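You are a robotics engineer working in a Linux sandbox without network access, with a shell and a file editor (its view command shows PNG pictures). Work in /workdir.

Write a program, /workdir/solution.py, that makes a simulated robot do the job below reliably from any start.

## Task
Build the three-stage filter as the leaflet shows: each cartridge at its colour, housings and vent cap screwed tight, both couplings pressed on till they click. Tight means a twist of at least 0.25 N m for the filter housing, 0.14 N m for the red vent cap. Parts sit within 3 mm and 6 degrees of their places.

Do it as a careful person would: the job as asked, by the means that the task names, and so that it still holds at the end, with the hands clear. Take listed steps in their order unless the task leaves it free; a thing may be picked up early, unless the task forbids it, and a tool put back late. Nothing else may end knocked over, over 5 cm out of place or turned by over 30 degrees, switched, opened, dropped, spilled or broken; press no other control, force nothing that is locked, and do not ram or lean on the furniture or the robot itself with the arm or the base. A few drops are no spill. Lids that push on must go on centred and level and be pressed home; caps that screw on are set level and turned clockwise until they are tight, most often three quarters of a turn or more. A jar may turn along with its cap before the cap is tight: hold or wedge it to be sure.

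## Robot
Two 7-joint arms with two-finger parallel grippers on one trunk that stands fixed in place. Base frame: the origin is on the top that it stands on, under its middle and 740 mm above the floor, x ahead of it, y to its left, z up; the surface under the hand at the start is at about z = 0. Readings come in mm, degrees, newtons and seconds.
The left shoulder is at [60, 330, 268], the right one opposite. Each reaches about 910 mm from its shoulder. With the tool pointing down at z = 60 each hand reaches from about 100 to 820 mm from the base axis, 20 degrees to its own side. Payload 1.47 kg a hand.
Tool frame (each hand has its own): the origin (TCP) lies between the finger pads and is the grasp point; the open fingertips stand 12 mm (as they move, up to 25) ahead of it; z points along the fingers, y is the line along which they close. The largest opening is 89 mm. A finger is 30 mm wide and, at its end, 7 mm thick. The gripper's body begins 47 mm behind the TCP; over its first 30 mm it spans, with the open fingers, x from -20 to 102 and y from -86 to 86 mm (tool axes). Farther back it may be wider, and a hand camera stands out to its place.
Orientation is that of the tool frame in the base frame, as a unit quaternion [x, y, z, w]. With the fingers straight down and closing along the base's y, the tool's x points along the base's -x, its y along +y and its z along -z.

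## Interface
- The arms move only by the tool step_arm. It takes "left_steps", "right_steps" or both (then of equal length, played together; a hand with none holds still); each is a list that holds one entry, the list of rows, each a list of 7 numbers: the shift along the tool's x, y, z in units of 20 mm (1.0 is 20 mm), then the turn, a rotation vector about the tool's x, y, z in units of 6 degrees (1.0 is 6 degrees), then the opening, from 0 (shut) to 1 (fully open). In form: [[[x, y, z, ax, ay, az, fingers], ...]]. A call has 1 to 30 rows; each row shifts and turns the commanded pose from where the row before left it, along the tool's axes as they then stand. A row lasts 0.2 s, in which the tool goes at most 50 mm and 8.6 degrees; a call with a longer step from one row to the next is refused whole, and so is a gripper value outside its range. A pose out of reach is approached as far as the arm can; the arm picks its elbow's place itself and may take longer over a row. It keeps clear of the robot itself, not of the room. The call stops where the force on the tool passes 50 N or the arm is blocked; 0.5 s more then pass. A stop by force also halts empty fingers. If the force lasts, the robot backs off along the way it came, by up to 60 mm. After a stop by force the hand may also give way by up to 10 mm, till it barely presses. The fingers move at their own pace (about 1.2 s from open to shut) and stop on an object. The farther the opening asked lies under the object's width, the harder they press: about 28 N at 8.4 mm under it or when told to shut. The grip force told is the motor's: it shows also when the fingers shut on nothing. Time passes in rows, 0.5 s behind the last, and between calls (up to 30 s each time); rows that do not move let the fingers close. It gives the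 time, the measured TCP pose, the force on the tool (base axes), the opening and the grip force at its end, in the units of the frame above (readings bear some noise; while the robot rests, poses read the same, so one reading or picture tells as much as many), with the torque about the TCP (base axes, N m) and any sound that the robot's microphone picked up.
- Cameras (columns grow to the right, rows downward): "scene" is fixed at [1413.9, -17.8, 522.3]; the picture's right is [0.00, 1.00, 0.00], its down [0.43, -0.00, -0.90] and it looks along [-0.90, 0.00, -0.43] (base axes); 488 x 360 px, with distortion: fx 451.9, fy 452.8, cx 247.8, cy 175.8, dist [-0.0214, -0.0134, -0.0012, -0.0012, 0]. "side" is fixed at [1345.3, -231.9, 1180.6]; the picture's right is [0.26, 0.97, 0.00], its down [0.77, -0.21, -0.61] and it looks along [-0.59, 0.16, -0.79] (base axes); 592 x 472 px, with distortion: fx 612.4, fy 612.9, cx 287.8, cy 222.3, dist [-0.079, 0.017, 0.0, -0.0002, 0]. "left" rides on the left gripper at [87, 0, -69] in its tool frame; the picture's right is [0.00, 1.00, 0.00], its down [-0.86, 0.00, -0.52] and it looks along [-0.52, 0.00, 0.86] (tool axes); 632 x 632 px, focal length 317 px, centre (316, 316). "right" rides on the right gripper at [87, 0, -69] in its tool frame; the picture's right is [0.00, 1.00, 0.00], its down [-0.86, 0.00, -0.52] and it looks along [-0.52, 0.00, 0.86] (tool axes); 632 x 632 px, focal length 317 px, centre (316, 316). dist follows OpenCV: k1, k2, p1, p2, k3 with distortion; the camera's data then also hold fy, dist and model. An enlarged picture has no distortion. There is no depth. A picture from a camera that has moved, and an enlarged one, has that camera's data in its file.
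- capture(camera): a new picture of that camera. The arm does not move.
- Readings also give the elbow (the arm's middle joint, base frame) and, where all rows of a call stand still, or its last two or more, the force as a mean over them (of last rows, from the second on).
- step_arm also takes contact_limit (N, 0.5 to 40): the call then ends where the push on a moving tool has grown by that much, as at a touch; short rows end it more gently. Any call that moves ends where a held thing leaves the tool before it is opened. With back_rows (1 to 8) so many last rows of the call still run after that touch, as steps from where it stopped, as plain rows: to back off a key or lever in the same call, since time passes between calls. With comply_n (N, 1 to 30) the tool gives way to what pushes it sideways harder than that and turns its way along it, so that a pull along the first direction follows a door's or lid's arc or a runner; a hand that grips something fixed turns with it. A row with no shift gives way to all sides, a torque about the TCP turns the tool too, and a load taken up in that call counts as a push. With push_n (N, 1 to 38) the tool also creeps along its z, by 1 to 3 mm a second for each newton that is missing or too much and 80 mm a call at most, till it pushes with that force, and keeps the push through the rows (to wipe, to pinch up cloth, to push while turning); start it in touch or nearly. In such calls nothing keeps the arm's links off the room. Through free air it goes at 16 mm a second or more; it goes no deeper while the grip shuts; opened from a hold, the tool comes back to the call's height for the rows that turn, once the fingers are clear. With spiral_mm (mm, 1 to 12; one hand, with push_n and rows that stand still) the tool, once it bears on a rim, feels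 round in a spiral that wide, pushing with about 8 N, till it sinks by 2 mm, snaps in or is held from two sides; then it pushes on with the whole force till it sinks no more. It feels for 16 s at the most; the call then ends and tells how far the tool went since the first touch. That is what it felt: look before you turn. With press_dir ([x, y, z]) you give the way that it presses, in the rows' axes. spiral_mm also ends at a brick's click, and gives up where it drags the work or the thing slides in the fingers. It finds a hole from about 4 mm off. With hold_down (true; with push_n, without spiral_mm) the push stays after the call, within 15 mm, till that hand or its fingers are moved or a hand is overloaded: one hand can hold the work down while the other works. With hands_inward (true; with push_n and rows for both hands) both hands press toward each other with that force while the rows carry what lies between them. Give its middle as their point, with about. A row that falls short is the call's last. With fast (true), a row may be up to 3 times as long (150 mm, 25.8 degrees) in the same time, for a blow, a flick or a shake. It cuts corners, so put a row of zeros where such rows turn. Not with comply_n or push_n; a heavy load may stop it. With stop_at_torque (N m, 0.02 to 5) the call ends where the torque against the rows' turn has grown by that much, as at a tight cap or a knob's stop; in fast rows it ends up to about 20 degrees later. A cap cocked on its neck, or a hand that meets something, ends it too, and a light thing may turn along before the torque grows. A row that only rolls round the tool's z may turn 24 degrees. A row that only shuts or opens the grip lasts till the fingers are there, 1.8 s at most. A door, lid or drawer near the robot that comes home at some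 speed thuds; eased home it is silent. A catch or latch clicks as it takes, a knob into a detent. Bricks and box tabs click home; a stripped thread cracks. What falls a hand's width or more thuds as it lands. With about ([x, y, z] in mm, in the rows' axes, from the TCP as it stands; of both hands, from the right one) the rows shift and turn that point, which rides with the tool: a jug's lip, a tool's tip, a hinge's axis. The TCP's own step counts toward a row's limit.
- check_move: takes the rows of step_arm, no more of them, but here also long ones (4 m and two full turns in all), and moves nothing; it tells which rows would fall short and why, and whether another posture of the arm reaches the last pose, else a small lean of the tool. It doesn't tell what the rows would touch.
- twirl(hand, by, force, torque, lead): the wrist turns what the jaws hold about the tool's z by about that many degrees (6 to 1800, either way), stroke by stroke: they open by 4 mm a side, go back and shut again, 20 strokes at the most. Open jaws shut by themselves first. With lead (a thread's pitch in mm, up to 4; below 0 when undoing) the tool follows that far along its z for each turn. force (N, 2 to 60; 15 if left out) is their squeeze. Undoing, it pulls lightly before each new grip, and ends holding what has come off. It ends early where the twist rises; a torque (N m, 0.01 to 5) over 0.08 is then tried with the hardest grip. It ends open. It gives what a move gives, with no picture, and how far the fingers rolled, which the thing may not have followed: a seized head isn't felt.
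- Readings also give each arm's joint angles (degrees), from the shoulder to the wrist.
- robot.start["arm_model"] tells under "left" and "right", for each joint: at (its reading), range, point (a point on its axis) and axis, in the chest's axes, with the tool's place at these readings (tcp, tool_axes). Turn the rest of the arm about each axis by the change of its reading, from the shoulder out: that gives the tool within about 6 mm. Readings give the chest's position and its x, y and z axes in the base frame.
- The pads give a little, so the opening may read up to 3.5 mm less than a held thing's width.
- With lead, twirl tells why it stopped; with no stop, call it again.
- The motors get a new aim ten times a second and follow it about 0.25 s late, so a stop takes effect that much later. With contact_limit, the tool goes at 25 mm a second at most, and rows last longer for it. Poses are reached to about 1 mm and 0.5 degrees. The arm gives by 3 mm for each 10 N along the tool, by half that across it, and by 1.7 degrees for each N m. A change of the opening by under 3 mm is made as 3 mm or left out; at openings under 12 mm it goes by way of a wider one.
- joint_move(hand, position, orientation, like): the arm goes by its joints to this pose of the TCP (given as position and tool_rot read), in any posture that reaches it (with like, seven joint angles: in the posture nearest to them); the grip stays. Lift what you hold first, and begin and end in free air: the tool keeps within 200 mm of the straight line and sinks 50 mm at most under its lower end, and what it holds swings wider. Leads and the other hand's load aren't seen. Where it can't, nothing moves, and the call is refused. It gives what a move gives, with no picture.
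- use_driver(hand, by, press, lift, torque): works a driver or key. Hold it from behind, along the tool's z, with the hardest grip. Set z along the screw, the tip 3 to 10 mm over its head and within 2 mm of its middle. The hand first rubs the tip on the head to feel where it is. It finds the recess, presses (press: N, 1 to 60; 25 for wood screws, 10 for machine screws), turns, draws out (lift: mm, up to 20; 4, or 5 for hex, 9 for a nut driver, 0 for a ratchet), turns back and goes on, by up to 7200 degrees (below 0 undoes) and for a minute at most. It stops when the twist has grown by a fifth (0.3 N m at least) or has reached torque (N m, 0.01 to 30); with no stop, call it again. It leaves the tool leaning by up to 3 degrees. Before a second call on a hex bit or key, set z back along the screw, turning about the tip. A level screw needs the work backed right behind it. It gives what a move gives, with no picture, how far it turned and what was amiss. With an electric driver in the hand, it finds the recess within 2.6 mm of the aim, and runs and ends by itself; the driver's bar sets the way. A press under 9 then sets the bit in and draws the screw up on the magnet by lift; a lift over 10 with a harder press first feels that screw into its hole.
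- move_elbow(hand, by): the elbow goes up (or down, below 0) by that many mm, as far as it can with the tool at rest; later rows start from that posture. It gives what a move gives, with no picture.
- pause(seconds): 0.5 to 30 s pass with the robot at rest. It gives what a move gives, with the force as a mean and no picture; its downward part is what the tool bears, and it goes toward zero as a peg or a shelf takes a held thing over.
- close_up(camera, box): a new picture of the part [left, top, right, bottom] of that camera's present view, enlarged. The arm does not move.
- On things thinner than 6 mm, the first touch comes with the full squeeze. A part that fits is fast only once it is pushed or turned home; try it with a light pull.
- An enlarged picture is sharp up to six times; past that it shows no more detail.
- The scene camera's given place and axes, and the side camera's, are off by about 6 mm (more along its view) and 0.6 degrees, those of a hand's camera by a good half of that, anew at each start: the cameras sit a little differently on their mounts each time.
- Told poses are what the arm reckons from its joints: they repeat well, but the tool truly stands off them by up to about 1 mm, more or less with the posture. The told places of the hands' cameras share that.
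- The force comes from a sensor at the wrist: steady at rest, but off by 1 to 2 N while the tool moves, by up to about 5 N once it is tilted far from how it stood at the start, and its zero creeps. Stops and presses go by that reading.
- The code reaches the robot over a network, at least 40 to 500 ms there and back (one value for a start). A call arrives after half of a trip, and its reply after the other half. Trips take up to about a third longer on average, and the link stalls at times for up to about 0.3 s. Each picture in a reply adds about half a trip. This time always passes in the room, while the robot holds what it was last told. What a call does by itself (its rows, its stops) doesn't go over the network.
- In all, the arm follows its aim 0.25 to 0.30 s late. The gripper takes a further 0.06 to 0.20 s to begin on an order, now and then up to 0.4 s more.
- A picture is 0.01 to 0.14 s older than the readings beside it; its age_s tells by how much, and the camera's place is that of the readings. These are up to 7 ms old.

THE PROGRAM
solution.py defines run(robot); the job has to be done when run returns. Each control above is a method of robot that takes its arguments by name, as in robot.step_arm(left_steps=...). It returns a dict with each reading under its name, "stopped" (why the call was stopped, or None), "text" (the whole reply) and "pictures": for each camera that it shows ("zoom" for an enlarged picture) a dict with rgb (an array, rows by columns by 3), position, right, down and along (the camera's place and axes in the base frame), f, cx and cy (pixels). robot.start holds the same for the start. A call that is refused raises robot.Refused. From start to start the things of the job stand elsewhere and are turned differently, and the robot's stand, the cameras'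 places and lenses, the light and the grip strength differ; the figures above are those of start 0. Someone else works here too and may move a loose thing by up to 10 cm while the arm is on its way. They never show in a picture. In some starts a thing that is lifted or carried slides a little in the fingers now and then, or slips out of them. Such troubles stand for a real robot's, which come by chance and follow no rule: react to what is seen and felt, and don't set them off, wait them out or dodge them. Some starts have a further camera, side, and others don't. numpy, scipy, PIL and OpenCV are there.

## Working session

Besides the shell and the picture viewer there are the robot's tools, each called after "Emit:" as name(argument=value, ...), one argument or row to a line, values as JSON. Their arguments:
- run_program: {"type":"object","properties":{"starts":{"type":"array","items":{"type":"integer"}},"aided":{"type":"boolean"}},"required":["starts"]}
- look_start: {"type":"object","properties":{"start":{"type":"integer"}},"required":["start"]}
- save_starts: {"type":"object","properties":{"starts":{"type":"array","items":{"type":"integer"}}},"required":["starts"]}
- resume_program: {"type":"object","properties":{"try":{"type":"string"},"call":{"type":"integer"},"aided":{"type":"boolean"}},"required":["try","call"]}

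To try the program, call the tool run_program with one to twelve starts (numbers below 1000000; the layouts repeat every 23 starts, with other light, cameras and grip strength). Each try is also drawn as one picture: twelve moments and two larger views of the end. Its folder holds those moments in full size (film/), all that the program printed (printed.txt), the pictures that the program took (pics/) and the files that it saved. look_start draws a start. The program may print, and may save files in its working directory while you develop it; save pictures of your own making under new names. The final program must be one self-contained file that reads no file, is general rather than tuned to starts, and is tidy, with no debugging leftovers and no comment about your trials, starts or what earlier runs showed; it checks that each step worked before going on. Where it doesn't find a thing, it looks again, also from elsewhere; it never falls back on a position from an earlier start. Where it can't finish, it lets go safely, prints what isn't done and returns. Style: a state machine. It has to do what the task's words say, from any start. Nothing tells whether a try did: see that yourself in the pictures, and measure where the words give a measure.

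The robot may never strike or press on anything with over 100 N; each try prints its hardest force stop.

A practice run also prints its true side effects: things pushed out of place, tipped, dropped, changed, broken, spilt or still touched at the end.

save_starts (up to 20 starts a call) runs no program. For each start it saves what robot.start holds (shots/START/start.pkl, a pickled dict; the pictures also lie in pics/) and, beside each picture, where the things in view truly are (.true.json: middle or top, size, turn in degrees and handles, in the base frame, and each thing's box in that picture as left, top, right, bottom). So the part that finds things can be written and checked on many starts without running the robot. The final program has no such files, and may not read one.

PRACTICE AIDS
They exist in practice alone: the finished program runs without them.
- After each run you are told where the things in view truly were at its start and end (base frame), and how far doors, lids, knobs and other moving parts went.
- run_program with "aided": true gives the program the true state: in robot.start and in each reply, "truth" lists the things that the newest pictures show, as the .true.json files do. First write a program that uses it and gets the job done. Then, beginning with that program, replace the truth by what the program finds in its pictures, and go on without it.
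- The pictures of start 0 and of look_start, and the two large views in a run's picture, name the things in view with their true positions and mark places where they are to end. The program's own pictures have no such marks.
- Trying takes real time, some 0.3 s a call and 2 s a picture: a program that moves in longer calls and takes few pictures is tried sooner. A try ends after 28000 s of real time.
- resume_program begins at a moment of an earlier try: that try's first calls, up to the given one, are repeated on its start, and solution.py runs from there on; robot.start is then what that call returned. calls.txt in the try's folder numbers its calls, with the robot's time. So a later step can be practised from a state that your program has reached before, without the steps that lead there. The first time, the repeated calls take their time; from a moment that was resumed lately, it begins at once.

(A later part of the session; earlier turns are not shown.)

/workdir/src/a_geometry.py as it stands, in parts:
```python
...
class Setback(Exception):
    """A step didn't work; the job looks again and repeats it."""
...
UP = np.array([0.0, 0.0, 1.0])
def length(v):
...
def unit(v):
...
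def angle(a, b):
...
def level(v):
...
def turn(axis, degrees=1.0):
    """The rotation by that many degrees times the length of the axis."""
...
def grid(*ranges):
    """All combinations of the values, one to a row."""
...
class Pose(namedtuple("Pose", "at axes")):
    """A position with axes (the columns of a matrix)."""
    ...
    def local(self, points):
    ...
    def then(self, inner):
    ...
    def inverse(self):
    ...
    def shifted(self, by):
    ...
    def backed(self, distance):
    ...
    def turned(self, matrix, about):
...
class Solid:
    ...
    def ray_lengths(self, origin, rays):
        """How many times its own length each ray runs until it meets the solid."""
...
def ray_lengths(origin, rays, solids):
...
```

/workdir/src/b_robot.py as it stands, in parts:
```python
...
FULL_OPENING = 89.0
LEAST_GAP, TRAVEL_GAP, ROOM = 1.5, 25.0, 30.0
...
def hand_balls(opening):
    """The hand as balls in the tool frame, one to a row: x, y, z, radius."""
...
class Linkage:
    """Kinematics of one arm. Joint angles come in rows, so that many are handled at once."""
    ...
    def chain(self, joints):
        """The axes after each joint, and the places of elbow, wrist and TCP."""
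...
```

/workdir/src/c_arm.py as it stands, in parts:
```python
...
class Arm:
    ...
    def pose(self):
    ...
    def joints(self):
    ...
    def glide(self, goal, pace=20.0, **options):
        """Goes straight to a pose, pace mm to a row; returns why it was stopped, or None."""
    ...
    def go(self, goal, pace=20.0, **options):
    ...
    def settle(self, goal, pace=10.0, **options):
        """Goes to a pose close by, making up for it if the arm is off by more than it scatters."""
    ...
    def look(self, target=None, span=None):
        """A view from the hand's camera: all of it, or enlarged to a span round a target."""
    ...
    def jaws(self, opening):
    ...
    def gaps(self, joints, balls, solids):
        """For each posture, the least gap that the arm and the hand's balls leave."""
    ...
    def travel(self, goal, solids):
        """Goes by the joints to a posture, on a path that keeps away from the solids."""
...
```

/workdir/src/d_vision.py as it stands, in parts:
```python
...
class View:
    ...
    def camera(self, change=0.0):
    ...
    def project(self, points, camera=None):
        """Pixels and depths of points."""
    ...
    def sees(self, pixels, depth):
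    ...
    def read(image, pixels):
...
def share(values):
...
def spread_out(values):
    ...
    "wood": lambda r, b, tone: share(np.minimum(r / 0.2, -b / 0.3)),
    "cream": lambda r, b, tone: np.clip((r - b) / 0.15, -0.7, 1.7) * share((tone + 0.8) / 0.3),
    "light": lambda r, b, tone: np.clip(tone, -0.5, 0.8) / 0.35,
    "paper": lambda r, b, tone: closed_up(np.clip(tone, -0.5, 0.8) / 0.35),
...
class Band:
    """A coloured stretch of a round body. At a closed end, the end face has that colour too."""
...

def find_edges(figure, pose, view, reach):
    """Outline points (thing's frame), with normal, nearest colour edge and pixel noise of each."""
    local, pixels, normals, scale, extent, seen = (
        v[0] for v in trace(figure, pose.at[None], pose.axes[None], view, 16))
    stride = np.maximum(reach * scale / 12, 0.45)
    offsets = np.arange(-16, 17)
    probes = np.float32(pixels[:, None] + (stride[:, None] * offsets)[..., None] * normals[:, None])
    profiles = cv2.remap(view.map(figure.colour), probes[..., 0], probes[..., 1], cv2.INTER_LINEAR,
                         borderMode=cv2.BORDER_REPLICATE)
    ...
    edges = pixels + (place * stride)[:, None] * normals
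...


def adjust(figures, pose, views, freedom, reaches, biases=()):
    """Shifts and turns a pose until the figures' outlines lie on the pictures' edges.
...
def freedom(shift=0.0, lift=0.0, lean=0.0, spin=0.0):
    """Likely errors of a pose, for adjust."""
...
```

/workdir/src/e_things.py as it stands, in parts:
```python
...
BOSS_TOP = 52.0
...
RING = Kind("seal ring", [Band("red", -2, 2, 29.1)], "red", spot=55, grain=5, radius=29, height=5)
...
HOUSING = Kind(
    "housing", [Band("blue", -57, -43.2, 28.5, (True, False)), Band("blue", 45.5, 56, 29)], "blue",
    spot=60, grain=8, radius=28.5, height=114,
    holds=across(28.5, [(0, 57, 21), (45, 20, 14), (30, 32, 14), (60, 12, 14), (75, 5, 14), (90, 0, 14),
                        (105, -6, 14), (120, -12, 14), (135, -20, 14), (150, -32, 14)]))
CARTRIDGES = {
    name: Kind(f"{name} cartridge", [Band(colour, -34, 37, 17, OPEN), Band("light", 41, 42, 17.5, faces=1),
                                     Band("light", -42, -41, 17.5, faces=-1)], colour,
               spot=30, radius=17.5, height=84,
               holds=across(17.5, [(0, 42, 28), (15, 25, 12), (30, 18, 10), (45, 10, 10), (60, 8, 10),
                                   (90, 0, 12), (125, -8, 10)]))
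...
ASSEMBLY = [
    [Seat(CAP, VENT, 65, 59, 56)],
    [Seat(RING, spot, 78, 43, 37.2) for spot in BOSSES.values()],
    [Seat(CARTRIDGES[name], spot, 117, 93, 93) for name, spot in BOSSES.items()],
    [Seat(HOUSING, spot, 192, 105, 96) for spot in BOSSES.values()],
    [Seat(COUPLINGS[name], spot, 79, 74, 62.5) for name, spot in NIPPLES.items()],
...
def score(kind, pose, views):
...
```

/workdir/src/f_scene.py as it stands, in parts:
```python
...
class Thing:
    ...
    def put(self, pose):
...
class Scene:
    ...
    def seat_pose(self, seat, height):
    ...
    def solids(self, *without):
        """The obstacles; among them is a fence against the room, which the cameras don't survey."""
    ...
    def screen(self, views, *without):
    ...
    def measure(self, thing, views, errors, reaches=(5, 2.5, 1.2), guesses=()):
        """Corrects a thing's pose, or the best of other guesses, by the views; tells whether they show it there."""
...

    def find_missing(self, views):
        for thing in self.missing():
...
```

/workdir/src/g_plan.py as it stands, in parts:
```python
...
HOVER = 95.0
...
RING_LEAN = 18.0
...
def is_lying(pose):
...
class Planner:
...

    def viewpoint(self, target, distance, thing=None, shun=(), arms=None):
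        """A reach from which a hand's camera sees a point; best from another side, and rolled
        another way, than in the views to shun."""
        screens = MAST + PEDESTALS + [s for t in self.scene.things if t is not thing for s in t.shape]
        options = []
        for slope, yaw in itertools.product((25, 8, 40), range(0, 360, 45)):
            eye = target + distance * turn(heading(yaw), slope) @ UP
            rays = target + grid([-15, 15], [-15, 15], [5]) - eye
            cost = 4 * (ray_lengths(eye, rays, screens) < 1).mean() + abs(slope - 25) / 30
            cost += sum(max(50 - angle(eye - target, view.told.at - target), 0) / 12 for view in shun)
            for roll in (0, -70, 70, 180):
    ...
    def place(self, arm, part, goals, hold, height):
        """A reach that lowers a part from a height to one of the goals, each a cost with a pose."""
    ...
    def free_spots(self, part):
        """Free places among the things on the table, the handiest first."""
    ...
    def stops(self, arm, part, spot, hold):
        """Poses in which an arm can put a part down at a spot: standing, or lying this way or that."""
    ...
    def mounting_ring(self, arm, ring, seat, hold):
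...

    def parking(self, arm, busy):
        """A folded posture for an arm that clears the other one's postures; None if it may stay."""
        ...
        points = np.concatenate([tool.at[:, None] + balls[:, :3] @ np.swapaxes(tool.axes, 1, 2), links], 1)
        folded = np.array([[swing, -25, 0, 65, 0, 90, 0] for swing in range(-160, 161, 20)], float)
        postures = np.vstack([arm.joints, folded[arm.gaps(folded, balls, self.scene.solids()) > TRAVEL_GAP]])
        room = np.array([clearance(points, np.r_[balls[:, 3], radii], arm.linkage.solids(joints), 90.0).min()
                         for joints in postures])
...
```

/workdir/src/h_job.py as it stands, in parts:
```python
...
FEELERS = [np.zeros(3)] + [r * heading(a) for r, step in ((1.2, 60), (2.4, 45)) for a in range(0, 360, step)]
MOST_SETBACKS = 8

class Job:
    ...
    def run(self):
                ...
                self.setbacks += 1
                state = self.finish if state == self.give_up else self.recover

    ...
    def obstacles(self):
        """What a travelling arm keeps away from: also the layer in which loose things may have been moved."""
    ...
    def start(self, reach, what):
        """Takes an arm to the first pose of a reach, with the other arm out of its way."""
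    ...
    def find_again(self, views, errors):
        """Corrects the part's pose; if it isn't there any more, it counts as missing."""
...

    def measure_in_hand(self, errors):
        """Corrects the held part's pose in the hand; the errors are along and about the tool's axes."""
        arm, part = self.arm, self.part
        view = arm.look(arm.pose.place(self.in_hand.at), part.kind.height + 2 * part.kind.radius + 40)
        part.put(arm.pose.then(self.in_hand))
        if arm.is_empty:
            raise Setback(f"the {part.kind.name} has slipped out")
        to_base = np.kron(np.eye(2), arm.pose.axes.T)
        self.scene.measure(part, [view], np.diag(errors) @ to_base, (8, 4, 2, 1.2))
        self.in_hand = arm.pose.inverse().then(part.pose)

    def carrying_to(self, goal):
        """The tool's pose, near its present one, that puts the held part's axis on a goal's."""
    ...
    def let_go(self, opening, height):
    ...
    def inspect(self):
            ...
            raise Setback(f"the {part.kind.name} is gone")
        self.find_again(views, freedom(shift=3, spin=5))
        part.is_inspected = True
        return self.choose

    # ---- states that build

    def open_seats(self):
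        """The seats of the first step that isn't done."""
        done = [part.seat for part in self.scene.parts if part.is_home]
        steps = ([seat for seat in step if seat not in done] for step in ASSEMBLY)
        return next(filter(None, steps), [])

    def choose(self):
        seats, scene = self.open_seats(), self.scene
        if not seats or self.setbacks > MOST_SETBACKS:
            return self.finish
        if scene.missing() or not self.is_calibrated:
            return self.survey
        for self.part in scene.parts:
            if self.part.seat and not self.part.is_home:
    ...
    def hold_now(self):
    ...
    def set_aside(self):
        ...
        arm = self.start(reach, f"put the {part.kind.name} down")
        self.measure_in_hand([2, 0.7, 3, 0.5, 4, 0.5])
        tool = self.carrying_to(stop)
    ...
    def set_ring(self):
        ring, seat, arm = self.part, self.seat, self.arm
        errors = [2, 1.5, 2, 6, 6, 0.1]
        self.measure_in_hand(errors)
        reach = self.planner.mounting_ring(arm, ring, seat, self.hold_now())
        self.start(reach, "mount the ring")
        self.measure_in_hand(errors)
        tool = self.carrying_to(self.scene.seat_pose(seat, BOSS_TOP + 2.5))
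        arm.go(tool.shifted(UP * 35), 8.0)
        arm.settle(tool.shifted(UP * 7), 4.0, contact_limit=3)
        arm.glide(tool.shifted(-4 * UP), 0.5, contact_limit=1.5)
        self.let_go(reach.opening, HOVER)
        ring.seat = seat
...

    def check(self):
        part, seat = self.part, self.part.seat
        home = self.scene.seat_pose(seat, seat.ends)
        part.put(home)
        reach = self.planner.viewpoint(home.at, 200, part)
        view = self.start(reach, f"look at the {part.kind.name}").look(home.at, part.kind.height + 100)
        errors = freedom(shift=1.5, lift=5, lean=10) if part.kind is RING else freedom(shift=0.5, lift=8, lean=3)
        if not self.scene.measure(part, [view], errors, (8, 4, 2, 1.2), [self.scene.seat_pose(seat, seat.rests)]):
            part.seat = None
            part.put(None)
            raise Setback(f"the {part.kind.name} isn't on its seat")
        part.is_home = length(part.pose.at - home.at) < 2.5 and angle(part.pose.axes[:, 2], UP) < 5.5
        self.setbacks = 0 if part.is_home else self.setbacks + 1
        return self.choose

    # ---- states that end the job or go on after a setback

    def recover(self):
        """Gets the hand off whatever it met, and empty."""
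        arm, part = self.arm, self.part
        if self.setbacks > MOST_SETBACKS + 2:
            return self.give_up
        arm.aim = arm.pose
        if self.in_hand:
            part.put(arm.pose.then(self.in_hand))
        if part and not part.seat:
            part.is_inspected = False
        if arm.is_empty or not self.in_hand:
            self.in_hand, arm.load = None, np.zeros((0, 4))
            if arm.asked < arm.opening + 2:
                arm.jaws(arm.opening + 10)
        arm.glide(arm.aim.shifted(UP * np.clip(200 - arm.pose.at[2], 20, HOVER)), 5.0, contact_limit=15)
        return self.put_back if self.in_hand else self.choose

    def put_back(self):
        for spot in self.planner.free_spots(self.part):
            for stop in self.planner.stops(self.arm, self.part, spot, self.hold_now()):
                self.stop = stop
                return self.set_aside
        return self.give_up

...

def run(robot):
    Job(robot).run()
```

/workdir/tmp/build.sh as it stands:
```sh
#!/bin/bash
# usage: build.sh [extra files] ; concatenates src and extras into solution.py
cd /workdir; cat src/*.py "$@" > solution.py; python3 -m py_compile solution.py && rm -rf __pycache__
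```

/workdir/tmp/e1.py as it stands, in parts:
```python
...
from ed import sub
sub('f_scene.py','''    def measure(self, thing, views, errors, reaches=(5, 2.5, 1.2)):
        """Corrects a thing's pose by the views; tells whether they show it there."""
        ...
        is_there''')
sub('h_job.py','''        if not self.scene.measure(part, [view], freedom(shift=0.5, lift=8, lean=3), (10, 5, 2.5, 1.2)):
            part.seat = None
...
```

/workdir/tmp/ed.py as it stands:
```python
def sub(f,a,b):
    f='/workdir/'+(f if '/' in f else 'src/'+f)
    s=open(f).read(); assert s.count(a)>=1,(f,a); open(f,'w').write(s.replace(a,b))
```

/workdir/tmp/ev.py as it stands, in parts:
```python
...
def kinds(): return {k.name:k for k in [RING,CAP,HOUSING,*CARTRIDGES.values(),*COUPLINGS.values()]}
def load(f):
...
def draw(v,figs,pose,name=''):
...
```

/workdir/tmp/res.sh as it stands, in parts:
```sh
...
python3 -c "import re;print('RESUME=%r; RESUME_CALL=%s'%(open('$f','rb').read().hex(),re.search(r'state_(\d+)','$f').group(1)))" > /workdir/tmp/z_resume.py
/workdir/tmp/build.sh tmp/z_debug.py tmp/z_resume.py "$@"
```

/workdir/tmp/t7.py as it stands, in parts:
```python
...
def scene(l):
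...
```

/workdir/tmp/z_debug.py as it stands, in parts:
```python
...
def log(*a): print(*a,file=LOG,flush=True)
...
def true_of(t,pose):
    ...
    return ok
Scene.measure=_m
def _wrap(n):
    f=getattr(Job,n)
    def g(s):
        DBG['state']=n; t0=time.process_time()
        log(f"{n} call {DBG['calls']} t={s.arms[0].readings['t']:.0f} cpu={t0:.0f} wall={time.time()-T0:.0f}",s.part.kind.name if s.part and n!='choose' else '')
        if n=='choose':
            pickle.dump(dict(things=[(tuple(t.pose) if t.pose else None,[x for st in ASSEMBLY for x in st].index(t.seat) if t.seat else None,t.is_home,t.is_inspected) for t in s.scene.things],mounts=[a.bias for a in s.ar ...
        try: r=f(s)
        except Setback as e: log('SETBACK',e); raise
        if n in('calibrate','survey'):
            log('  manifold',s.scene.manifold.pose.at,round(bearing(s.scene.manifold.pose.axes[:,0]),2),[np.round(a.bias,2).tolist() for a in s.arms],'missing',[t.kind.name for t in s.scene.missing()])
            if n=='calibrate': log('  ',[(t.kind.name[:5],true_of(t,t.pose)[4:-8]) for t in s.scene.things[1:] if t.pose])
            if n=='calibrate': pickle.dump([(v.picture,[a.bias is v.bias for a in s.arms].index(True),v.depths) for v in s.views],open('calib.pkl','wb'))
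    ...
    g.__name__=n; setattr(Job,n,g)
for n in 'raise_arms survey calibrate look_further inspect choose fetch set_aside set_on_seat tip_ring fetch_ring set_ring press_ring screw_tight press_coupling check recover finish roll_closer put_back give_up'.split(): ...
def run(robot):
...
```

```bash
cd /workdir && cat > tmp/e2.py <<'EOF'
import sys; sys.path.insert(0,'tmp')
from ed import sub
sub('d_vision.py','''    "cream": lambda r, b, tone: np.clip((r - b) / 0.15, -0.7, 1.7) * share((tone + 0.8) / 0.3),
''','''    "cream": lambda r, b, tone: (np.clip((r - b) / 0.15, -0.7, 1.4) * share((tone + 0.8) / 0.3)
                                 * (1 - spread_out(share((r - b - 0.45) / 0.2)))),
''')
sub('d_vision.py','''def find_edges(''','''def unevenness(view, face, radius):
    """How much a round face's colour varies in a view, apart from a steady shading."""
    spots = grid(*[np.linspace(-radius, radius, 17)] * 2, [0.0])
    pixels, depth = view.project(face.place(spots))
    seen = view.sees(pixels, depth) & (length(spots) < radius)
    tones = np.array([view.read(tone, pixels[seen]) for tone in view.tones]).T
    plane = spots[seen] + UP
    return np.sqrt(((tones - plane @ np.linalg.lstsq(plane, tones, rcond=None)[0]) ** 2).sum() / max(seen.sum(), 1))


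def find_edges(''')
sub('e_things.py','''Band("blue", 45.5, 56, 29)], "blue",''','''Band("blue", 45.5, 56, 29, (False, True))], "blue",''')
sub('g_plan.py','''    def viewpoint(self, target, distance, thing=None, shun=(), arms=None):
        """A reach from which a hand's camera sees a point; best from another side, and rolled
        another way, than in the views to shun."""''','''    def viewpoint(self, target, distance, thing=None, shun=(), arms=None, slant=25, axis=UP):
        """A reach from which a hand's camera sees a point: best at that slant to the axis, and from
        another side, and rolled another way, than in the views to shun."""''')
sub('g_plan.py','''itertools.product((25, 8, 40), range(0, 360, 45)):''','''itertools.product((8, 25, 40, 52), range(0, 360, 45)):''')
sub('g_plan.py','''            cost = 4 * (ray_lengths(eye, rays, screens) < 1).mean() + abs(slope - 25) / 30
''','''            seen_at = min(angle(eye - target, axis), angle(target - eye, axis))
            cost = 4 * (ray_lengths(eye, rays, screens) < 1).mean() + ((seen_at - slant) / 15) ** 2
''')
sub('g_plan.py','''    def parking(self, arm, busy):''','''    def folded(self, arm):
        """Free postures with the arm drawn in and its hand high."""
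        postures = np.array([[swing, -25, 0, 65, 0, 90, 0] for swing in range(-160, 161, 20)], float)
        return postures[arm.gaps(postures, hand_balls(FULL_OPENING), self.scene.solids()) > TRAVEL_GAP]

    def parking(self, arm, busy):''')
sub('g_plan.py','''        folded = np.array([[swing, -25, 0, 65, 0, 90, 0] for swing in range(-160, 161, 20)], float)
        postures = np.vstack([arm.joints, folded[arm.gaps(folded, balls, self.scene.solids()) > TRAVEL_GAP]])
''','''        postures = np.vstack([arm.joints, self.folded(arm)])
''')
sub('h_job.py','''        self.find_again(views, freedom(shift=3, spin=5))
        part.is_inspected = True
        return self.choose
''','''        self.find_again(views, freedom(shift=3, spin=5))
        if part.kind is HOUSING or part.kind in CARTRIDGES.values():
            self.tell_ends_apart(views)
        part.is_inspected = True
        return self.choose

    def tell_ends_apart(self, views):
        """Turns round the pose of a part whose outline is alike at both ends, unless its upper end is the plain one."""
        part, kind = self.part, self.part.kind
        if is_lying(part.pose):
            reach = self.planner.viewpoint(part.pose.at, 230, part, slant=42, axis=part.pose.axes[:, 2])
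            views = views + [self.start(reach, f"look at the {kind.name}'s end").look(part.pose.at, 200)]
            self.scene.screen(views, part)
        side = np.sign(part.pose.local(views[-1].camera().at)[2])
        end = part.pose.backed(-side * kind.height / 2)
        if (unevenness(views[-1], end, 0.7 * kind.radius) > 0.08) == (side > 0):
            part.put(Pose(part.pose.at, part.pose.axes * [1, -1, -1]))
        self.find_again(views, freedom(shift=2, spin=3))
''')
sub('h_job.py','''    def measure_in_hand(self, errors):
        """Corrects the held part's pose in the hand; the errors are along and about the tool's axes."""
        arm, part = self.arm, self.part
        view = arm.look(arm.pose.place(self.in_hand.at), part.kind.height + 2 * part.kind.radius + 40)
        part.put(arm.pose.then(self.in_hand))
        if arm.is_empty:
            raise Setback(f"the {part.kind.name} has slipped out")
        to_base = np.kron(np.eye(2), arm.pose.axes.T)
        self.scene.measure(part, [view], np.diag(errors) @ to_base, (8, 4, 2, 1.2))
        self.in_hand = arm.pose.inverse().then(part.pose)
''','''    def measure_in_hand(self):
        """Corrects the held part's pose if it has slid or turned between the fingers."""
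        arm, part = self.arm, self.part
        view = arm.look(arm.pose.place(self.in_hand.at), part.kind.height + 2 * part.kind.radius + 40)
        part.put(arm.pose.then(self.in_hand))
        if arm.is_empty:
            raise Setback(f"the {part.kind.name} has slipped out")
        to_base = np.kron(np.eye(2), arm.pose.axes.T)
        if part.kind is RING:
            self.scene.measure(part, [view], np.diag([2, 1.5, 2, 6, 6, 0.1]) @ to_base, (8, 4, 2, 1.2))
        else:
            along = [np.r_[5 * part.pose.axes[:, 2], 0, 0, 0]]
            in_plane = (np.diag([3, 0, 3, 0, 5, 0]) @ to_base)[::2]
            self.scene.measure_slide(part, view, [along, in_plane[:2], in_plane])
        self.in_hand = arm.pose.inverse().then(part.pose)
''')
sub('h_job.py','self.measure_in_hand([2, 0.7, 3, 0.5, 4, 0.5])','self.measure_in_hand()')
sub('f_scene.py','''    def find_missing(self, views):''','''    def measure_slide(self, part, view, slides):
        """Corrects a held part's pose by the first of the kinds of slide that is about the best fit."""
        self.screen([view], part)
        poses = [part.pose] + [adjust(part.kind.figures, part.pose, [view], errors, reaches)
                               for errors in slides for reaches in ((4, 2, 1.2), (14, 8, 4, 2, 1.2))]
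        scores = np.array([score(part.kind, pose, [view]) for pose in poses])
        part.put(poses[np.argmax(1.15 * scores + 0.02 > scores.max())])

    def find_missing(self, views):''')
sub('h_job.py','''        errors = [2, 1.5, 2, 6, 6, 0.1]
        self.measure_in_hand(errors)
        reach = self.planner.mounting_ring(arm, ring, seat, self.hold_now())
        self.start(reach, "mount the ring")
        self.measure_in_hand(errors)
        tool = self.carrying_to(self.scene.seat_pose(seat, BOSS_TOP + 2.5))
        arm.go(tool.shifted(UP * 35), 8.0)
        arm.settle(tool.shifted(UP * 7), 4.0, contact_limit=3)
        arm.glide(tool.shifted(-4 * UP), 0.5, contact_limit=1.5)
        self.let_go(reach.opening, HOVER)''','''        self.measure_in_hand()
        reach = self.planner.mounting_ring(arm, ring, seat, self.hold_now())
        self.start(reach, "mount the ring")
        self.measure_in_hand()
        goal = self.scene.seat_pose(seat, BOSS_TOP + 2.5)
        tool = self.carrying_to(goal)
        # The hand leans outward, so that the finger inside the ring gets past the spigot.
        outward = unit(level(tool.at - goal.at))
        lean = np.clip(RING_LEAN + 1 - angle(tool.axes[:, 2], -UP), 0, 6)
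        tool = tool.turned(turn(np.cross(UP, outward), lean), goal.at)
        arm.go(tool.shifted(UP * 40), 8.0)
        arm.settle(tool.shifted(UP * 26 + 0.5 * outward), 4.0)
        for offset in (0.5, 1.3, 2.1):
            arm.go(Pose(level(tool.at) + offset * outward + UP * (arm.aim.at[2] + 2), tool.axes))
            arm.glide(tool.shifted(offset * outward - 4 * UP), 0.8, contact_limit=1.5)
            if arm.pose.at[2] < tool.at[2] + 5:
                break
        self.let_go(reach.opening, HOVER)''')
s=open('/workdir/src/h_job.py').read()
a=s.index('    def check(self):'); b=s.index('def run(robot):')
s=s[:a]+'''    def check(self):
        """Looks whether the part is home on its seat; in doubt, from a second side as well."""
        part, seat, views = self.part, self.part.seat, []
        home, resting = (self.scene.seat_pose(seat, height) for height in (seat.ends, seat.rests))
        errors = freedom(shift=1.5, lift=5, lean=10) if part.kind is RING else freedom(shift=0.3, lift=8, lean=2)
        while len(views) < 2 and not part.is_home:
            part.put(home)
            reach = self.planner.viewpoint(home.at, 200, part, views, slant=30 if part.kind is RING else 45)
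            views.append(self.start(reach, f"look at the {part.kind.name}").look(home.at, part.kind.height + 100))
            is_there = self.scene.measure(part, views, errors, (6, 3, 2, 1.2), [resting])
            miss = part.pose.at - home.at
            part.is_home = is_there and max(miss[2], length(miss[:2])) < 2.2 and angle(part.pose.axes[:, 2], UP) < 5.5
        if not is_there:
            part.seat = None
            part.put(None)
            raise Setback(f"the {part.kind.name} isn't on its seat")
        self.setbacks = 0 if part.is_home else self.setbacks + 1
        if part.is_home:
            part.put(home)
        return self.choose

    # ---- states that go on after a setback, or end the job

    def recover(self):
        """Gets the hand off whatever it met."""
        arm, part = self.arm, self.part
        arm.aim = arm.pose
        if self.in_hand:
            part.put(arm.pose.then(self.in_hand))
        if part and not part.seat:
            part.is_inspected = False
        if arm.is_empty or not self.in_hand:
            self.in_hand, arm.load = None, np.zeros((0, 4))
            if arm.asked < arm.opening + 2:
                arm.jaws(arm.opening + 10)
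        arm.glide(arm.aim.shifted(UP * np.clip(240 - arm.pose.at[2], 20, HOVER)), 5.0, contact_limit=15)
        if not self.in_hand:
            return self.choose
        if self.setbacks > MOST_SETBACKS + 1:
            return self.let_down
        return self.set_ring if part.kind is RING else self.put_back

    def put_back(self):
        for spot in self.planner.free_spots(self.part):
            for self.stop in self.planner.stops(self.arm, self.part, spot, self.hold_now()):
                return self.set_aside
        return self.let_down

    def let_down(self):
        """Sets down what the hand holds on whatever lies under it."""
        arm = self.arm
        arm.glide(arm.pose.shifted(-arm.pose.at[2] * UP), 1.5, contact_limit=2)
        self.let_go(arm.opening + 10, HOVER)
        return self.choose

    def withdraw(self):
        """Takes the hands clear of the work."""
        for arm in self.arms:
            other = self.planner.other(arm)
            posture = min(self.planner.folded(arm), key=lambda joints: abs(joints[0] - 50), default=arm.joints)
            arm.travel(posture, self.obstacles() + other.linkage.solids(other.joints))
        return self.finish

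    def finish(self):
        done = [part.seat for part in self.scene.parts if part.is_home]
        for seat in itertools.chain(*ASSEMBLY):
            if seat not in done:
                print(f"not done: the {seat.kind.name} at {seat.spot} on the manifold")
        return None


'''+s[b:]
open('/workdir/src/h_job.py','w').write(s)
sub('h_job.py','state = self.finish if state == self.give_up else self.recover','state = self.recover if self.setbacks < MOST_SETBACKS + 4 else self.finish')
sub('h_job.py','''        if not seats or self.setbacks > MOST_SETBACKS:
            return self.finish''','''        if not seats or self.setbacks > MOST_SETBACKS:
            return self.withdraw''')
sub('tmp/z_debug.py',"put_back give_up'","put_back let_down withdraw'")
sub('tmp/z_debug.py','''Scene.measure=_m
''','''Scene.measure=_m
_slide=Scene.measure_slide
def _s(s,t,view,slides):
    p0=t.pose; _slide(s,t,view,slides); p=t.pose; views=[view]
    DBG['n']+=1; name=f"{DBG['n']:03d}_{DBG['state']}"
    log(f"  {name} {t.kind.name} sc={score(t.kind,p0,views):.2f}>{score(t.kind,p,views):.2f} at {p.at} tilt {angle(p.axes[:,2],UP):.1f} moved {p.at-p0.at} {angle(p.axes[:,2],p0.axes[:,2]):.1f}",true_of(t,p))
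    draw(view,t.kind.figures,p,name)
    if DBG['truth']: pickle.dump((t.kind.name,tuple(p0),tuple(p),[(v.picture,v.bias.copy(),v.depths,v.truth) for v in views],slides),open(f'm_{name}.pkl','wb'))
Scene.measure_slide=_s
_unev=unevenness
def unevenness(view,face,radius):
    u=_unev(view,face,radius); a=angle(view.camera().at-face.at,face.axes[:,2]); log(f'  uneven {u:.3f} at {min(a,180-a):.0f} deg'); return u
''')
EOF
python3 tmp/e2.py && cat > tmp/u3.py <<'EOF'
exec(open('/workdir/tmp/ev.py').read())
for f in sorted(glob.glob('/workdir/runs/039_*/m_*.pkl')):
    name,p0,p,views,errors,x=load(f)
    if x is None: continue
    k=kinds()[name]
    if 'white' in name: print(f[14:-4].ljust(36),f'{score(k,p0,views):.2f}')
    if 'housing' in name or 'cartridge' in name and 'inspect' in f:
        q=adjust(k.figures,p0,views,errors,(8,4,2,1.2))
        out=[]
        for v in views:
            side=np.sign(q.local(v.camera().at)[2]); end=q.backed(-side*k.height/2)
            a=angle(v.camera().at-end.at,side*q.axes[:,2])
            if a<72: out.append(f'{side:+.0f} {a:.0f}deg {unevenness(v,end,.7*k.radius):.3f}')
        print(f[14:-4].ljust(36),name[:6].ljust(7),'old',p.at-x['centre'],'new',q.at-x['centre'],round(angle(q.axes[:,2],UP),1),f'{score(k,q,views):.2f}',x['tilt'],out)
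EOF
python3 tmp/u3.py; python3 - <<'EOF'
exec(open('/workdir/tmp/ev.py').read())
for s in ('left','right'):
    L=Linkage(s)
    for sw in (0,30,50,90): print(s,sw,L.tool(np.array([sw,-25,0,65,0,90,0.])).at)
EOF
```

```text
039_start23/m_020_inspect            0.56
039_start23/m_020_inspect            white   old [-0.3  0.   0. ] new [-0.3  0.1  0. ] 0.0 0.55 0 ['+1 31deg 0.011', '+1 30deg 0.011']
039_start23/m_021_inspect            black   old [-0.5  0.8  0. ] new [-0.5  0.8  0. ] 0.0 0.62 0 ['+1 31deg 0.009', '+1 31deg 0.011']
039_start23/m_022_inspect            orange  old [-1.   0.6  0. ] new [-1.   0.6  0. ] 0.0 0.67 0 ['+1 31deg 0.010', '+1 31deg 0.010']
039_start23/m_023_fetch              0.46
039_start23/m_024_set_on_seat        0.28
039_start23/m_025_check              0.39
039_start24/m_020_inspect            0.52
039_start24/m_020_inspect            white   old [-0.4 -0.2  0. ] new [-0.4 -0.1  0. ] 0.0 0.52 0 ['+1 30deg 0.012', '+1 29deg 0.012']
039_start24/m_021_inspect            black   old [0.2 0.3 0. ] new [0.2 0.3 0. ] 0.0 0.71 0 ['+1 30deg 0.012', '+1 30deg 0.013']
039_start24/m_022_inspect            orange  old [-0.3 -0.2  0. ] new [-0.3 -0.2  0. ] 0.0 0.69 0 ['+1 30deg 0.012', '+1 30deg 0.012']
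039_start24/m_023_fetch              0.43
039_start24/m_024_set_on_seat        0.38
039_start24/m_025_check              0.33
039_start24/m_033_inspect            housin  old [-0.5  0.4 -0.5] new [-0.4  0.4 -0.5] 90.0 0.66 90 []
039_start24/m_034_inspect            housin  old [ 0.6 -0.  -0.5] new [-0.2  0.  -0.5] 90.0 0.62 90 []
039_start24/m_035_inspect            housin  old [ 0.1 -0.6 -0.5] new [ 0.1 -0.6 -0.5] 90.0 0.66 90 []
039_start24/m_036_fetch              housin  old [-0.4 -0.3 -0.5] new [-0.5 -0.4 -0.5] 90.0 0.65 90 ['+1 70deg 0.034']
039_start24/m_037_set_on_seat        housin  old [ 1.5  0.5 -0.8] new [ 1.5  0.5 -0.8] 1.7 0.58 2 ['+1 48deg 0.024']
039_start24/m_038_check              housin  old [-1.2 -1.6 -1.8] new [-1.4 -1.7 -2.4] 0.2 0.53 0 ['+1 35deg 0.017']
039_start24/m_039_fetch              housin  old [-0.2  0.2 -0.5] new [ 0.5  0.1 -0.5] 90.0 0.61 90 ['+1 70deg 0.175']
039_start24/m_040_set_on_seat        housin  old [-0.7  1.4 -0.9] new [-0.7  1.4 -0.9] 0.5 0.55 179 ['+1 46deg 0.352']
039_start24/m_041_set_aside          housin  old [-1.6 -0.4 -0.2] new [-1.6 -0.4 -0.2] 89.5 0.58 90 ['+1 45deg 0.287']
039_start24/m_042_inspect            housin  old [ 0.1 -0.8 -0.5] new [-0.2 -0.1 -0.5] 90.0 0.63 90 []
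039_start24/m_043_fetch              housin  old [-1.6 -0.4 -0.5] new [-1.4 -0.6 -0.5] 90.0 0.58 90 ['+1 47deg 0.220']
039_start24/m_044_set_on_seat        housin  old [ 0.1 -0.   0. ] new [ 0.1 -0.   0. ] 0.1 0.71 180 ['+1 5deg 0.144']
039_start24/m_045_set_aside          housin  old [-2.4 -0.1  0.2] new [-2.4 -0.1  0.2] 89.6 0.66 90 ['+1 5deg 0.377']
039_start24/m_046_inspect            housin  old [-0.  -0.3 -0.5] new [ 0.  -0.4 -0.5] 90.0 0.63 90 []
039_start24/m_047_fetch              housin  old [-1.3 -0.3 -0.5] new [-1.5 -0.2 -0.5] 90.0 0.57 90 ['+1 47deg 0.221']
039_start24/m_048_set_on_seat        housin  old [-0.9  0.4 -0.2] new [-0.9  0.4 -0.2] 0.8 0.81 180 ['+1 6deg 0.151']
039_start24/m_049_set_aside          housin  old [-2.  -0.   2.1] new [-2.  -0.   2.1] 92.3 0.69 90 ['+1 4deg 0.344']
039_start24/m_050_inspect            housin  old [ 0.3 -0.8 -0.5] new [ 0.1 -0.4 -0.5] 90.0 0.63 90 []
039_start24/m_051_fetch              housin  old [-1.2 -0.7 -0.5] new [-1.1 -0.5 -0.5] 90.0 0.56 90 ['+1 47deg 0.219']
039_start24/m_052_set_on_seat        housin  old [ 0.5  0.  -0.3] new [ 0.5  0.  -0.3] 0.5 0.81 179 ['+1 5deg 0.155']
039_start24/m_053_set_aside          housin  old [-1.7 -0.3 -0.5] new [-1.7 -0.3 -0.5] 89.1 0.65 90 ['+1 6deg 0.378']
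039_start24/m_054_inspect            housin  old [0.2 0.2 0.5] new [0.2 0.2 0.5] 90.0 0.64 90 []
039_start24/m_055_fetch              housin  old [0.7 0.7 0.5] new [0.7 0.7 0.5] 90.0 0.59 90 ['+1 48deg 0.033']
039_start24/m_056_set_on_seat        housin  old [-0.1  0.1 -0.3] new [-0.1  0.1 -0.3] 0.2 0.78 0 ['+1 2deg 0.032']
039_start24/m_057_check              housin  old [-1.4 -1.3 -2.1] new [-1.4 -1.3 -2.1] 0.5 0.52 0 ['+1 34deg 0.020']
039_start24/m_058_check              housin  old [-1.3 -1.5 -2.2] new [-1.2 -1.4 -1.9] 0.5 0.52 0 ['+1 34deg 0.022']
039_start24/m_059_check              housin  old [-1.4 -1.5 -2.7] new [-1.4 -1.5 -2.7] 0.2 0.53 0 ['+1 35deg 0.022']
039_start24/m_060_check              housin  old [-1.5 -1.5 -2.4] new [-1.5 -1.5 -2.4] 0.3 0.53 0 ['+1 35deg 0.022']
039_start24/m_061_check              housin  old [-1.6 -1.6 -2.7] new [-1.6 -1.6 -2.5] 0.2 0.52 0 ['+1 35deg 0.020']
left 0 [382.5 330.  767.5]
left 30 [339.3 168.8 767.5]
left 50 [267.3  83.  767.5]
left 90 [ 60.    7.5 767.5]
right 0 [ 382.5 -330.   767.5]
right 30 [ 339.3 -168.8  767.5]
right 50 [267.3 -83.  767.5]
right 90 [ 60.   -7.5 767.5]
```

```bash
cd /workdir && python3 - <<'EOF'
import sys; sys.path.insert(0,'tmp')
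from ed import sub
sub('h_job.py','abs(joints[0] - 50)','abs(joints[0])')
sub('e_things.py','Band("blue", 45.5, 56, 29, (False, True))','Band("blue", 45.5, 56, 28.7, (False, True))')
sub('h_job.py','MOST_SETBACKS = 8','MOST_SETBACKS = 4')
EOF
tmp/build.sh tmp/z_debug.py
```

```text
(no output)
```

Emit:
run_program(
  starts=[23,25,27,28,29,30,31,32],
  aided=true,
)

```text
start 23: the program ran to its end; ended at 2036 s after 772 calls; force stops 0; side effects: none; picture: runs/040_start23/film.png
truly, at the start (base frame, mm): red seal ring middle [430.0, -57.0, 21.0], turned -6.0 degrees; white sediment cartridge middle [168.0, -73.0, 42.0], turned 154.0 degrees; red seal ring middle [515.0, -66.0, 21.0], turned -6.0 degrees; black carbon cartridge middle [345.0, -19.0, 42.0], turned 165.0 degrees; red seal ring middle [599.0, -75.0, 21.0], turned -6.0 degrees; orange ceramic cartridge middle [247.0, -98.0, 42.0], turned -162.0 degrees; filter housing middle [857.0, 59.0, 29.0], turned -76.0 degrees; filter housing middle [871.0, -83.0, 29.0], turned -77.0 degrees; filter housing middle [745.0, -193.0, 29.0], turned 42.0 degrees; blue hose coupling middle [197.0, 36.0, 13.0], turned 46.0 degrees; green hose coupling middle [188.0, 241.0, 13.0], turned -109.0 degrees; red vent cap middle [600.0, -209.0, 10.0], turned -119.0 degrees; filter leaflet middle [615.0, 300.0, 133.0], turned 12.0 degrees; seal board middle [515.0, -66.0, 11.0], turned -6.0 degrees
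truly, at the end (base frame, mm): red seal ring middle [410.0, 40.0, 37.0], turned 38.0 degrees; white sediment cartridge middle [410.0, 40.0, 93.0], turned 112.0 degrees; red seal ring middle [500.0, 40.0, 37.0], turned 148.0 degrees; black carbon cartridge middle [500.0, 39.0, 93.0], turned 162.0 degrees; red seal ring middle [590.0, 40.0, 37.0], turned 17.0 degrees; orange ceramic cartridge middle [590.0, 40.0, 93.0], turned -165.0 degrees; filter housing middle [590.0, 40.0, 96.0], turned -123.0 degrees; filter housing middle [500.0, 40.0, 96.0], turned -110.0 degrees; filter housing middle [410.0, 40.0, 96.0], turned -103.0 degrees; blue hose coupling middle [300.0, 28.0, 63.0], turned 150.0 degrees; green hose coupling middle [700.0, 28.0, 63.0], turned -105.0 degrees; red vent cap middle [657.0, 60.0, 56.0], turned -167.0 degrees
fetch: the housing isn't where it was

start 25: the program ran to its end; ended at 2117 s after 850 calls; force stops 4, the hardest at 52 N; side effects: none; picture: runs/040_start25/film.png
truly, at the start (base frame, mm): red seal ring middle [599.0, 151.0, 21.0], turned -161.0 degrees; white sediment cartridge middle [877.0, 76.0, 42.0], turned 177.0 degrees; red seal ring middle [518.0, 123.0, 21.0], turned -161.0 degrees; black carbon cartridge middle [668.0, 257.0, 42.0], turned -149.0 degrees; red seal ring middle [438.0, 96.0, 21.0], turned -161.0 degrees; orange ceramic cartridge middle [748.0, 137.0, 42.0], turned 112.0 degrees; filter housing middle [208.0, -166.0, 29.0], turned -85.0 degrees; filter housing middle [164.0, -14.0, 29.0], turned -47.0 degrees; filter housing middle [278.0, 122.0, 29.0], turned 172.0 degrees; blue hose coupling middle [798.0, 201.0, 13.0], turned -100.0 degrees; green hose coupling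 middle [741.0, -96.0, 24.0], turned -178.0 degrees; red vent cap middle [389.0, 278.0, 10.0], turned -46.0 degrees; filter leaflet middle [495.0, -149.0, 133.0], turned 175.0 degrees; seal board middle [518.0, 123.0, 11.0], turned -161.0 degrees
truly, at the end (base frame, mm): red seal ring middle [410.0, 10.0, 37.0], turned -111.0 degrees; white sediment cartridge middle [590.0, 10.0, 93.0], turned 148.0 degrees; red seal ring middle [500.0, 10.0, 37.0], turned -71.0 degrees; black carbon cartridge middle [501.0, 10.0, 93.0], turned -148.0 degrees; red seal ring middle [590.0, 10.0, 37.0], turned -117.0 degrees; orange ceramic cartridge middle [411.0, 10.0, 93.0], turned -145.0 degrees; filter housing middle [500.0, 10.0, 96.0], turned 90.0 degrees; filter housing middle [410.0, 10.0, 96.0], turned 147.0 degrees; filter housing middle [590.0, 10.0, 96.0], turned -152.0 degrees; blue hose coupling middle [700.0, 22.0, 63.0], turned 60.0 degrees; green hose coupling middle [741.0, -96.0, 24.0], turned -178.0 degrees; red vent cap middle [343.0, -10.0, 56.0], turned -58.0 degrees
fetch: the fingers didn't get the vent cap
press_coupling: the left hand was stopped: stopped in row 1 (left hand): the force on the tool passed its limit at 52 N (the readings are from after the stop); the commanded pose is now the measured one
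press_coupling: the left hand was stopped: stopped in row 1 (left hand): the force on the tool passed its limit at 52 N (the readings are from after the stop); the commanded pose is now the measured one
press_coupling: the left hand was stopped: stopped in row 1 (left hand): the force on the tool passed its limit at 51 N (the readings are from after the stop); the commanded pose is now the measured one
press_coupling: the left hand was stopped: stopped in row 1 (left hand): the force on the tool passed its limit at 52 N (the readings are from after the stop); the commanded pose is now the measured one
not done: the blue coupling at (-200.0, -12.0) on the manifold
not done: the green coupling at (200.0, -12.0) on the manifold

start 27: the simulator could not run this start; take another

start 28: the program ran to its end; ended at 1840 s after 696 calls; force stops 0; side effects: none; picture: runs/040_start28/film.png
truly, at the start (base frame, mm): red seal ring middle [443.0, -125.0, 21.0], turned -7.0 degrees; white sediment cartridge middle [105.0, -130.0, 42.0], turned -20.0 degrees; red seal ring middle [528.0, -135.0, 21.0], turned -7.0 degrees; black carbon cartridge middle [353.0, -221.0, 42.0], turned 29.0 degrees; red seal ring middle [612.0, -145.0, 21.0], turned -7.0 degrees; orange ceramic cartridge middle [170.0, -238.0, 42.0], turned -85.0 degrees; filter housing middle [804.0, 76.0, 29.0], turned -170.0 degrees; filter housing middle [803.0, -53.0, 29.0], turned 113.0 degrees; filter housing middle [773.0, -190.0, 29.0], turned -78.0 degrees; blue hose coupling middle [190.0, -93.0, 13.0], turned -129.0 degrees; green hose coupling middle [285.0, -128.0, 13.0], turned -88.0 degrees; red vent cap middle [563.0, -276.0, 10.0], turned 7.0 degrees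; filter leaflet middle [397.0, 146.0, 133.0], turned 5.0 degrees; seal board middle [528.0, -135.0, 11.0], turned -7.0 degrees
truly, at the end (base frame, mm): red seal ring middle [590.0, -10.0, 37.0], turned 157.0 degrees; white sediment cartridge middle [411.0, -10.0, 93.0], turned -50.0 degrees; red seal ring middle [500.0, -10.0, 37.0], turned 175.0 degrees; black carbon cartridge middle [500.0, -10.0, 93.0], turned 29.0 degrees; red seal ring middle [411.0, -10.0, 37.0], turned 140.0 degrees; orange ceramic cartridge middle [590.0, -10.0, 93.0], turned -159.0 degrees; filter housing middle [590.0, -10.0, 96.0], turned -81.0 degrees; filter housing middle [500.0, -10.0, 96.0], turned -56.0 degrees; filter housing middle [410.0, -10.0, 96.0], turned -116.0 degrees; blue hose coupling middle [300.0, -22.0, 63.0], turned -150.0 degrees; green hose coupling middle [604.0, -229.0, 13.0], turned 108.0 degrees; red vent cap middle [657.0, 10.0, 56.0], turned -62.0 degrees
inspect: joint_move was refused: it found no way there; nothing moved
set_on_seat: joint_move was refused: it found no way there; nothing moved
set_aside: joint_move was refused: it found no way there; nothing moved
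set_aside: joint_move was refused: it found no way there; nothing moved
set_aside: joint_move was refused: it found no way there; nothing moved
set_aside: joint_move was refused: it found no way there; nothing moved
set_aside: joint_move was refused: it found no way there; nothing moved
not done: the green coupling at (200.0, -12.0) on the manifold

start 29: the program ran to its end; ended at 1768 s after 599 calls; force stops 0; side effects: tri bowl2 on the floor; picture: runs/040_start29/film.png
truly, at the start (base frame, mm): red seal ring middle [420.0, -163.0, 21.0], turned -3.0 degrees; white sediment cartridge middle [142.0, 31.0, 42.0], turned -91.0 degrees; red seal ring middle [504.0, -167.0, 21.0], turned -3.0 degrees; black carbon cartridge middle [386.0, -72.0, 42.0], turned -168.0 degrees; red seal ring middle [589.0, -172.0, 21.0], turned -3.0 degrees; orange ceramic cartridge middle [324.0, -71.0, 42.0], turned 76.0 degrees; filter housing middle [826.0, 117.0, 29.0], turned 130.0 degrees; filter housing middle [860.0, -202.0, 29.0], turned -41.0 degrees; filter housing middle [725.0, -102.0, 29.0], turned 62.0 degrees; blue hose coupling middle [234.0, -19.0, 13.0], turned 45.0 degrees; red vent cap middle [572.0, -316.0, 10.0], turned 165.0 degrees; filter leaflet middle [465.0, 147.0, 133.0], turned 3.0 degrees; seal board middle [504.0, -167.0, 11.0], turned -3.0 degrees
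truly, at the end (base frame, mm): red seal ring middle [410.0, -10.0, 37.0], turned 39.0 degrees; white sediment cartridge middle [411.0, -10.0, 93.0], turned -138.0 degrees; red seal ring middle [500.0, -10.0, 37.0], turned -66.0 degrees; black carbon cartridge middle [500.0, -10.0, 93.0], turned 51.0 degrees; red seal ring middle [590.0, -10.0, 37.0], turned 17.0 degrees; orange ceramic cartridge middle [590.0, -10.0, 93.0], turned 75.0 degrees; filter housing middle [500.0, -10.0, 96.0], turned 56.0 degrees; filter housing middle [410.0, -10.0, 96.0], turned -112.0 degrees; filter housing middle [794.0, -626.0, -709.0], turned 16.0 degrees; blue hose coupling middle [234.0, -19.0, 13.0], turned 45.0 degrees; green hose coupling middle [169.0, 220.0, 13.0], turned 22.0 degrees; red vent cap middle [657.0, 10.0, 56.0], turned 113.0 degrees
fetch: the fingers didn't get the housing
set_on_seat: joint_move was refused: it found no way there; nothing moved
set_aside: joint_move was refused: it found no way there; nothing moved
set_aside: joint_move was refused: it found no way there; nothing moved
set_aside: joint_move was refused: it found no way there; nothing moved
set_aside: joint_move was refused: it found no way there; nothing moved
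set_aside: joint_move was refused: it found no way there; nothing moved
not done: the housing at (90.0, 0.0) on the manifold
not done: the blue coupling at (-200.0, -12.0) on the manifold
not done: the green coupling at (200.0, -12.0) on the manifold

start 30: the program ran to its end; ended at 2449 s after 899 calls; force stops 0; side effects: none; picture: runs/040_start30/film.png
truly, at the start (base frame, mm): red seal ring middle [364.0, -90.0, 21.0], turned -3.0 degrees; white sediment cartridge middle [116.0, -115.0, 42.0], turned 8.0 degrees; red seal ring middle [448.0, -94.0, 21.0], turned -3.0 degrees; black carbon cartridge middle [265.0, -65.0, 42.0], turned 179.0 degrees; red seal ring middle [533.0, -98.0, 21.0], turned -3.0 degrees; orange ceramic cartridge middle [219.0, -125.0, 42.0], turned 73.0 degrees; filter housing middle [736.0, 115.0, 29.0], turned -81.0 degrees; filter housing middle [722.0, -144.0, 29.0], turned 97.0 degrees; filter housing middle [654.0, -38.0, 29.0], turned 28.0 degrees; blue hose coupling middle [162.0, 86.0, 13.0], turned -84.0 degrees; green hose coupling middle [194.0, 160.0, 24.0], turned 19.0 degrees; red vent cap middle [569.0, -187.0, 10.0], turned 166.0 degrees; filter leaflet middle [426.0, 344.0, 133.0], turned 1.0 degrees; seal board middle [448.0, -94.0, 11.0], turned -3.0 degrees
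truly, at the end (base frame, mm): red seal ring middle [360.0, 39.0, 37.0], turned -89.0 degrees; white sediment cartridge middle [361.0, 40.0, 93.0], turned -22.0 degrees; red seal ring middle [450.0, 40.0, 37.0], turned -22.0 degrees; black carbon cartridge middle [451.0, 40.0, 93.0], turned 177.0 degrees; red seal ring middle [540.0, 40.0, 37.0], turned -125.0 degrees; orange ceramic cartridge middle [541.0, 40.0, 93.0], turned 70.0 degrees; filter housing middle [450.0, 40.0, 96.0], turned -61.0 degrees; filter housing middle [540.0, 40.0, 96.0], turned 100.0 degrees; filter housing middle [360.0, 40.0, 96.0], turned 99.0 degrees; blue hose coupling middle [250.0, 28.0, 63.0], turned -150.0 degrees; green hose coupling middle [650.0, 28.0, 63.0], turned -149.0 degrees; red vent cap middle [607.0, 60.0, 56.0], turned 138.0 degrees
check: the green coupling isn't on its seat

start 31: the simulator could not run this start; take another

start 32: the simulator could not run this start; take another
```

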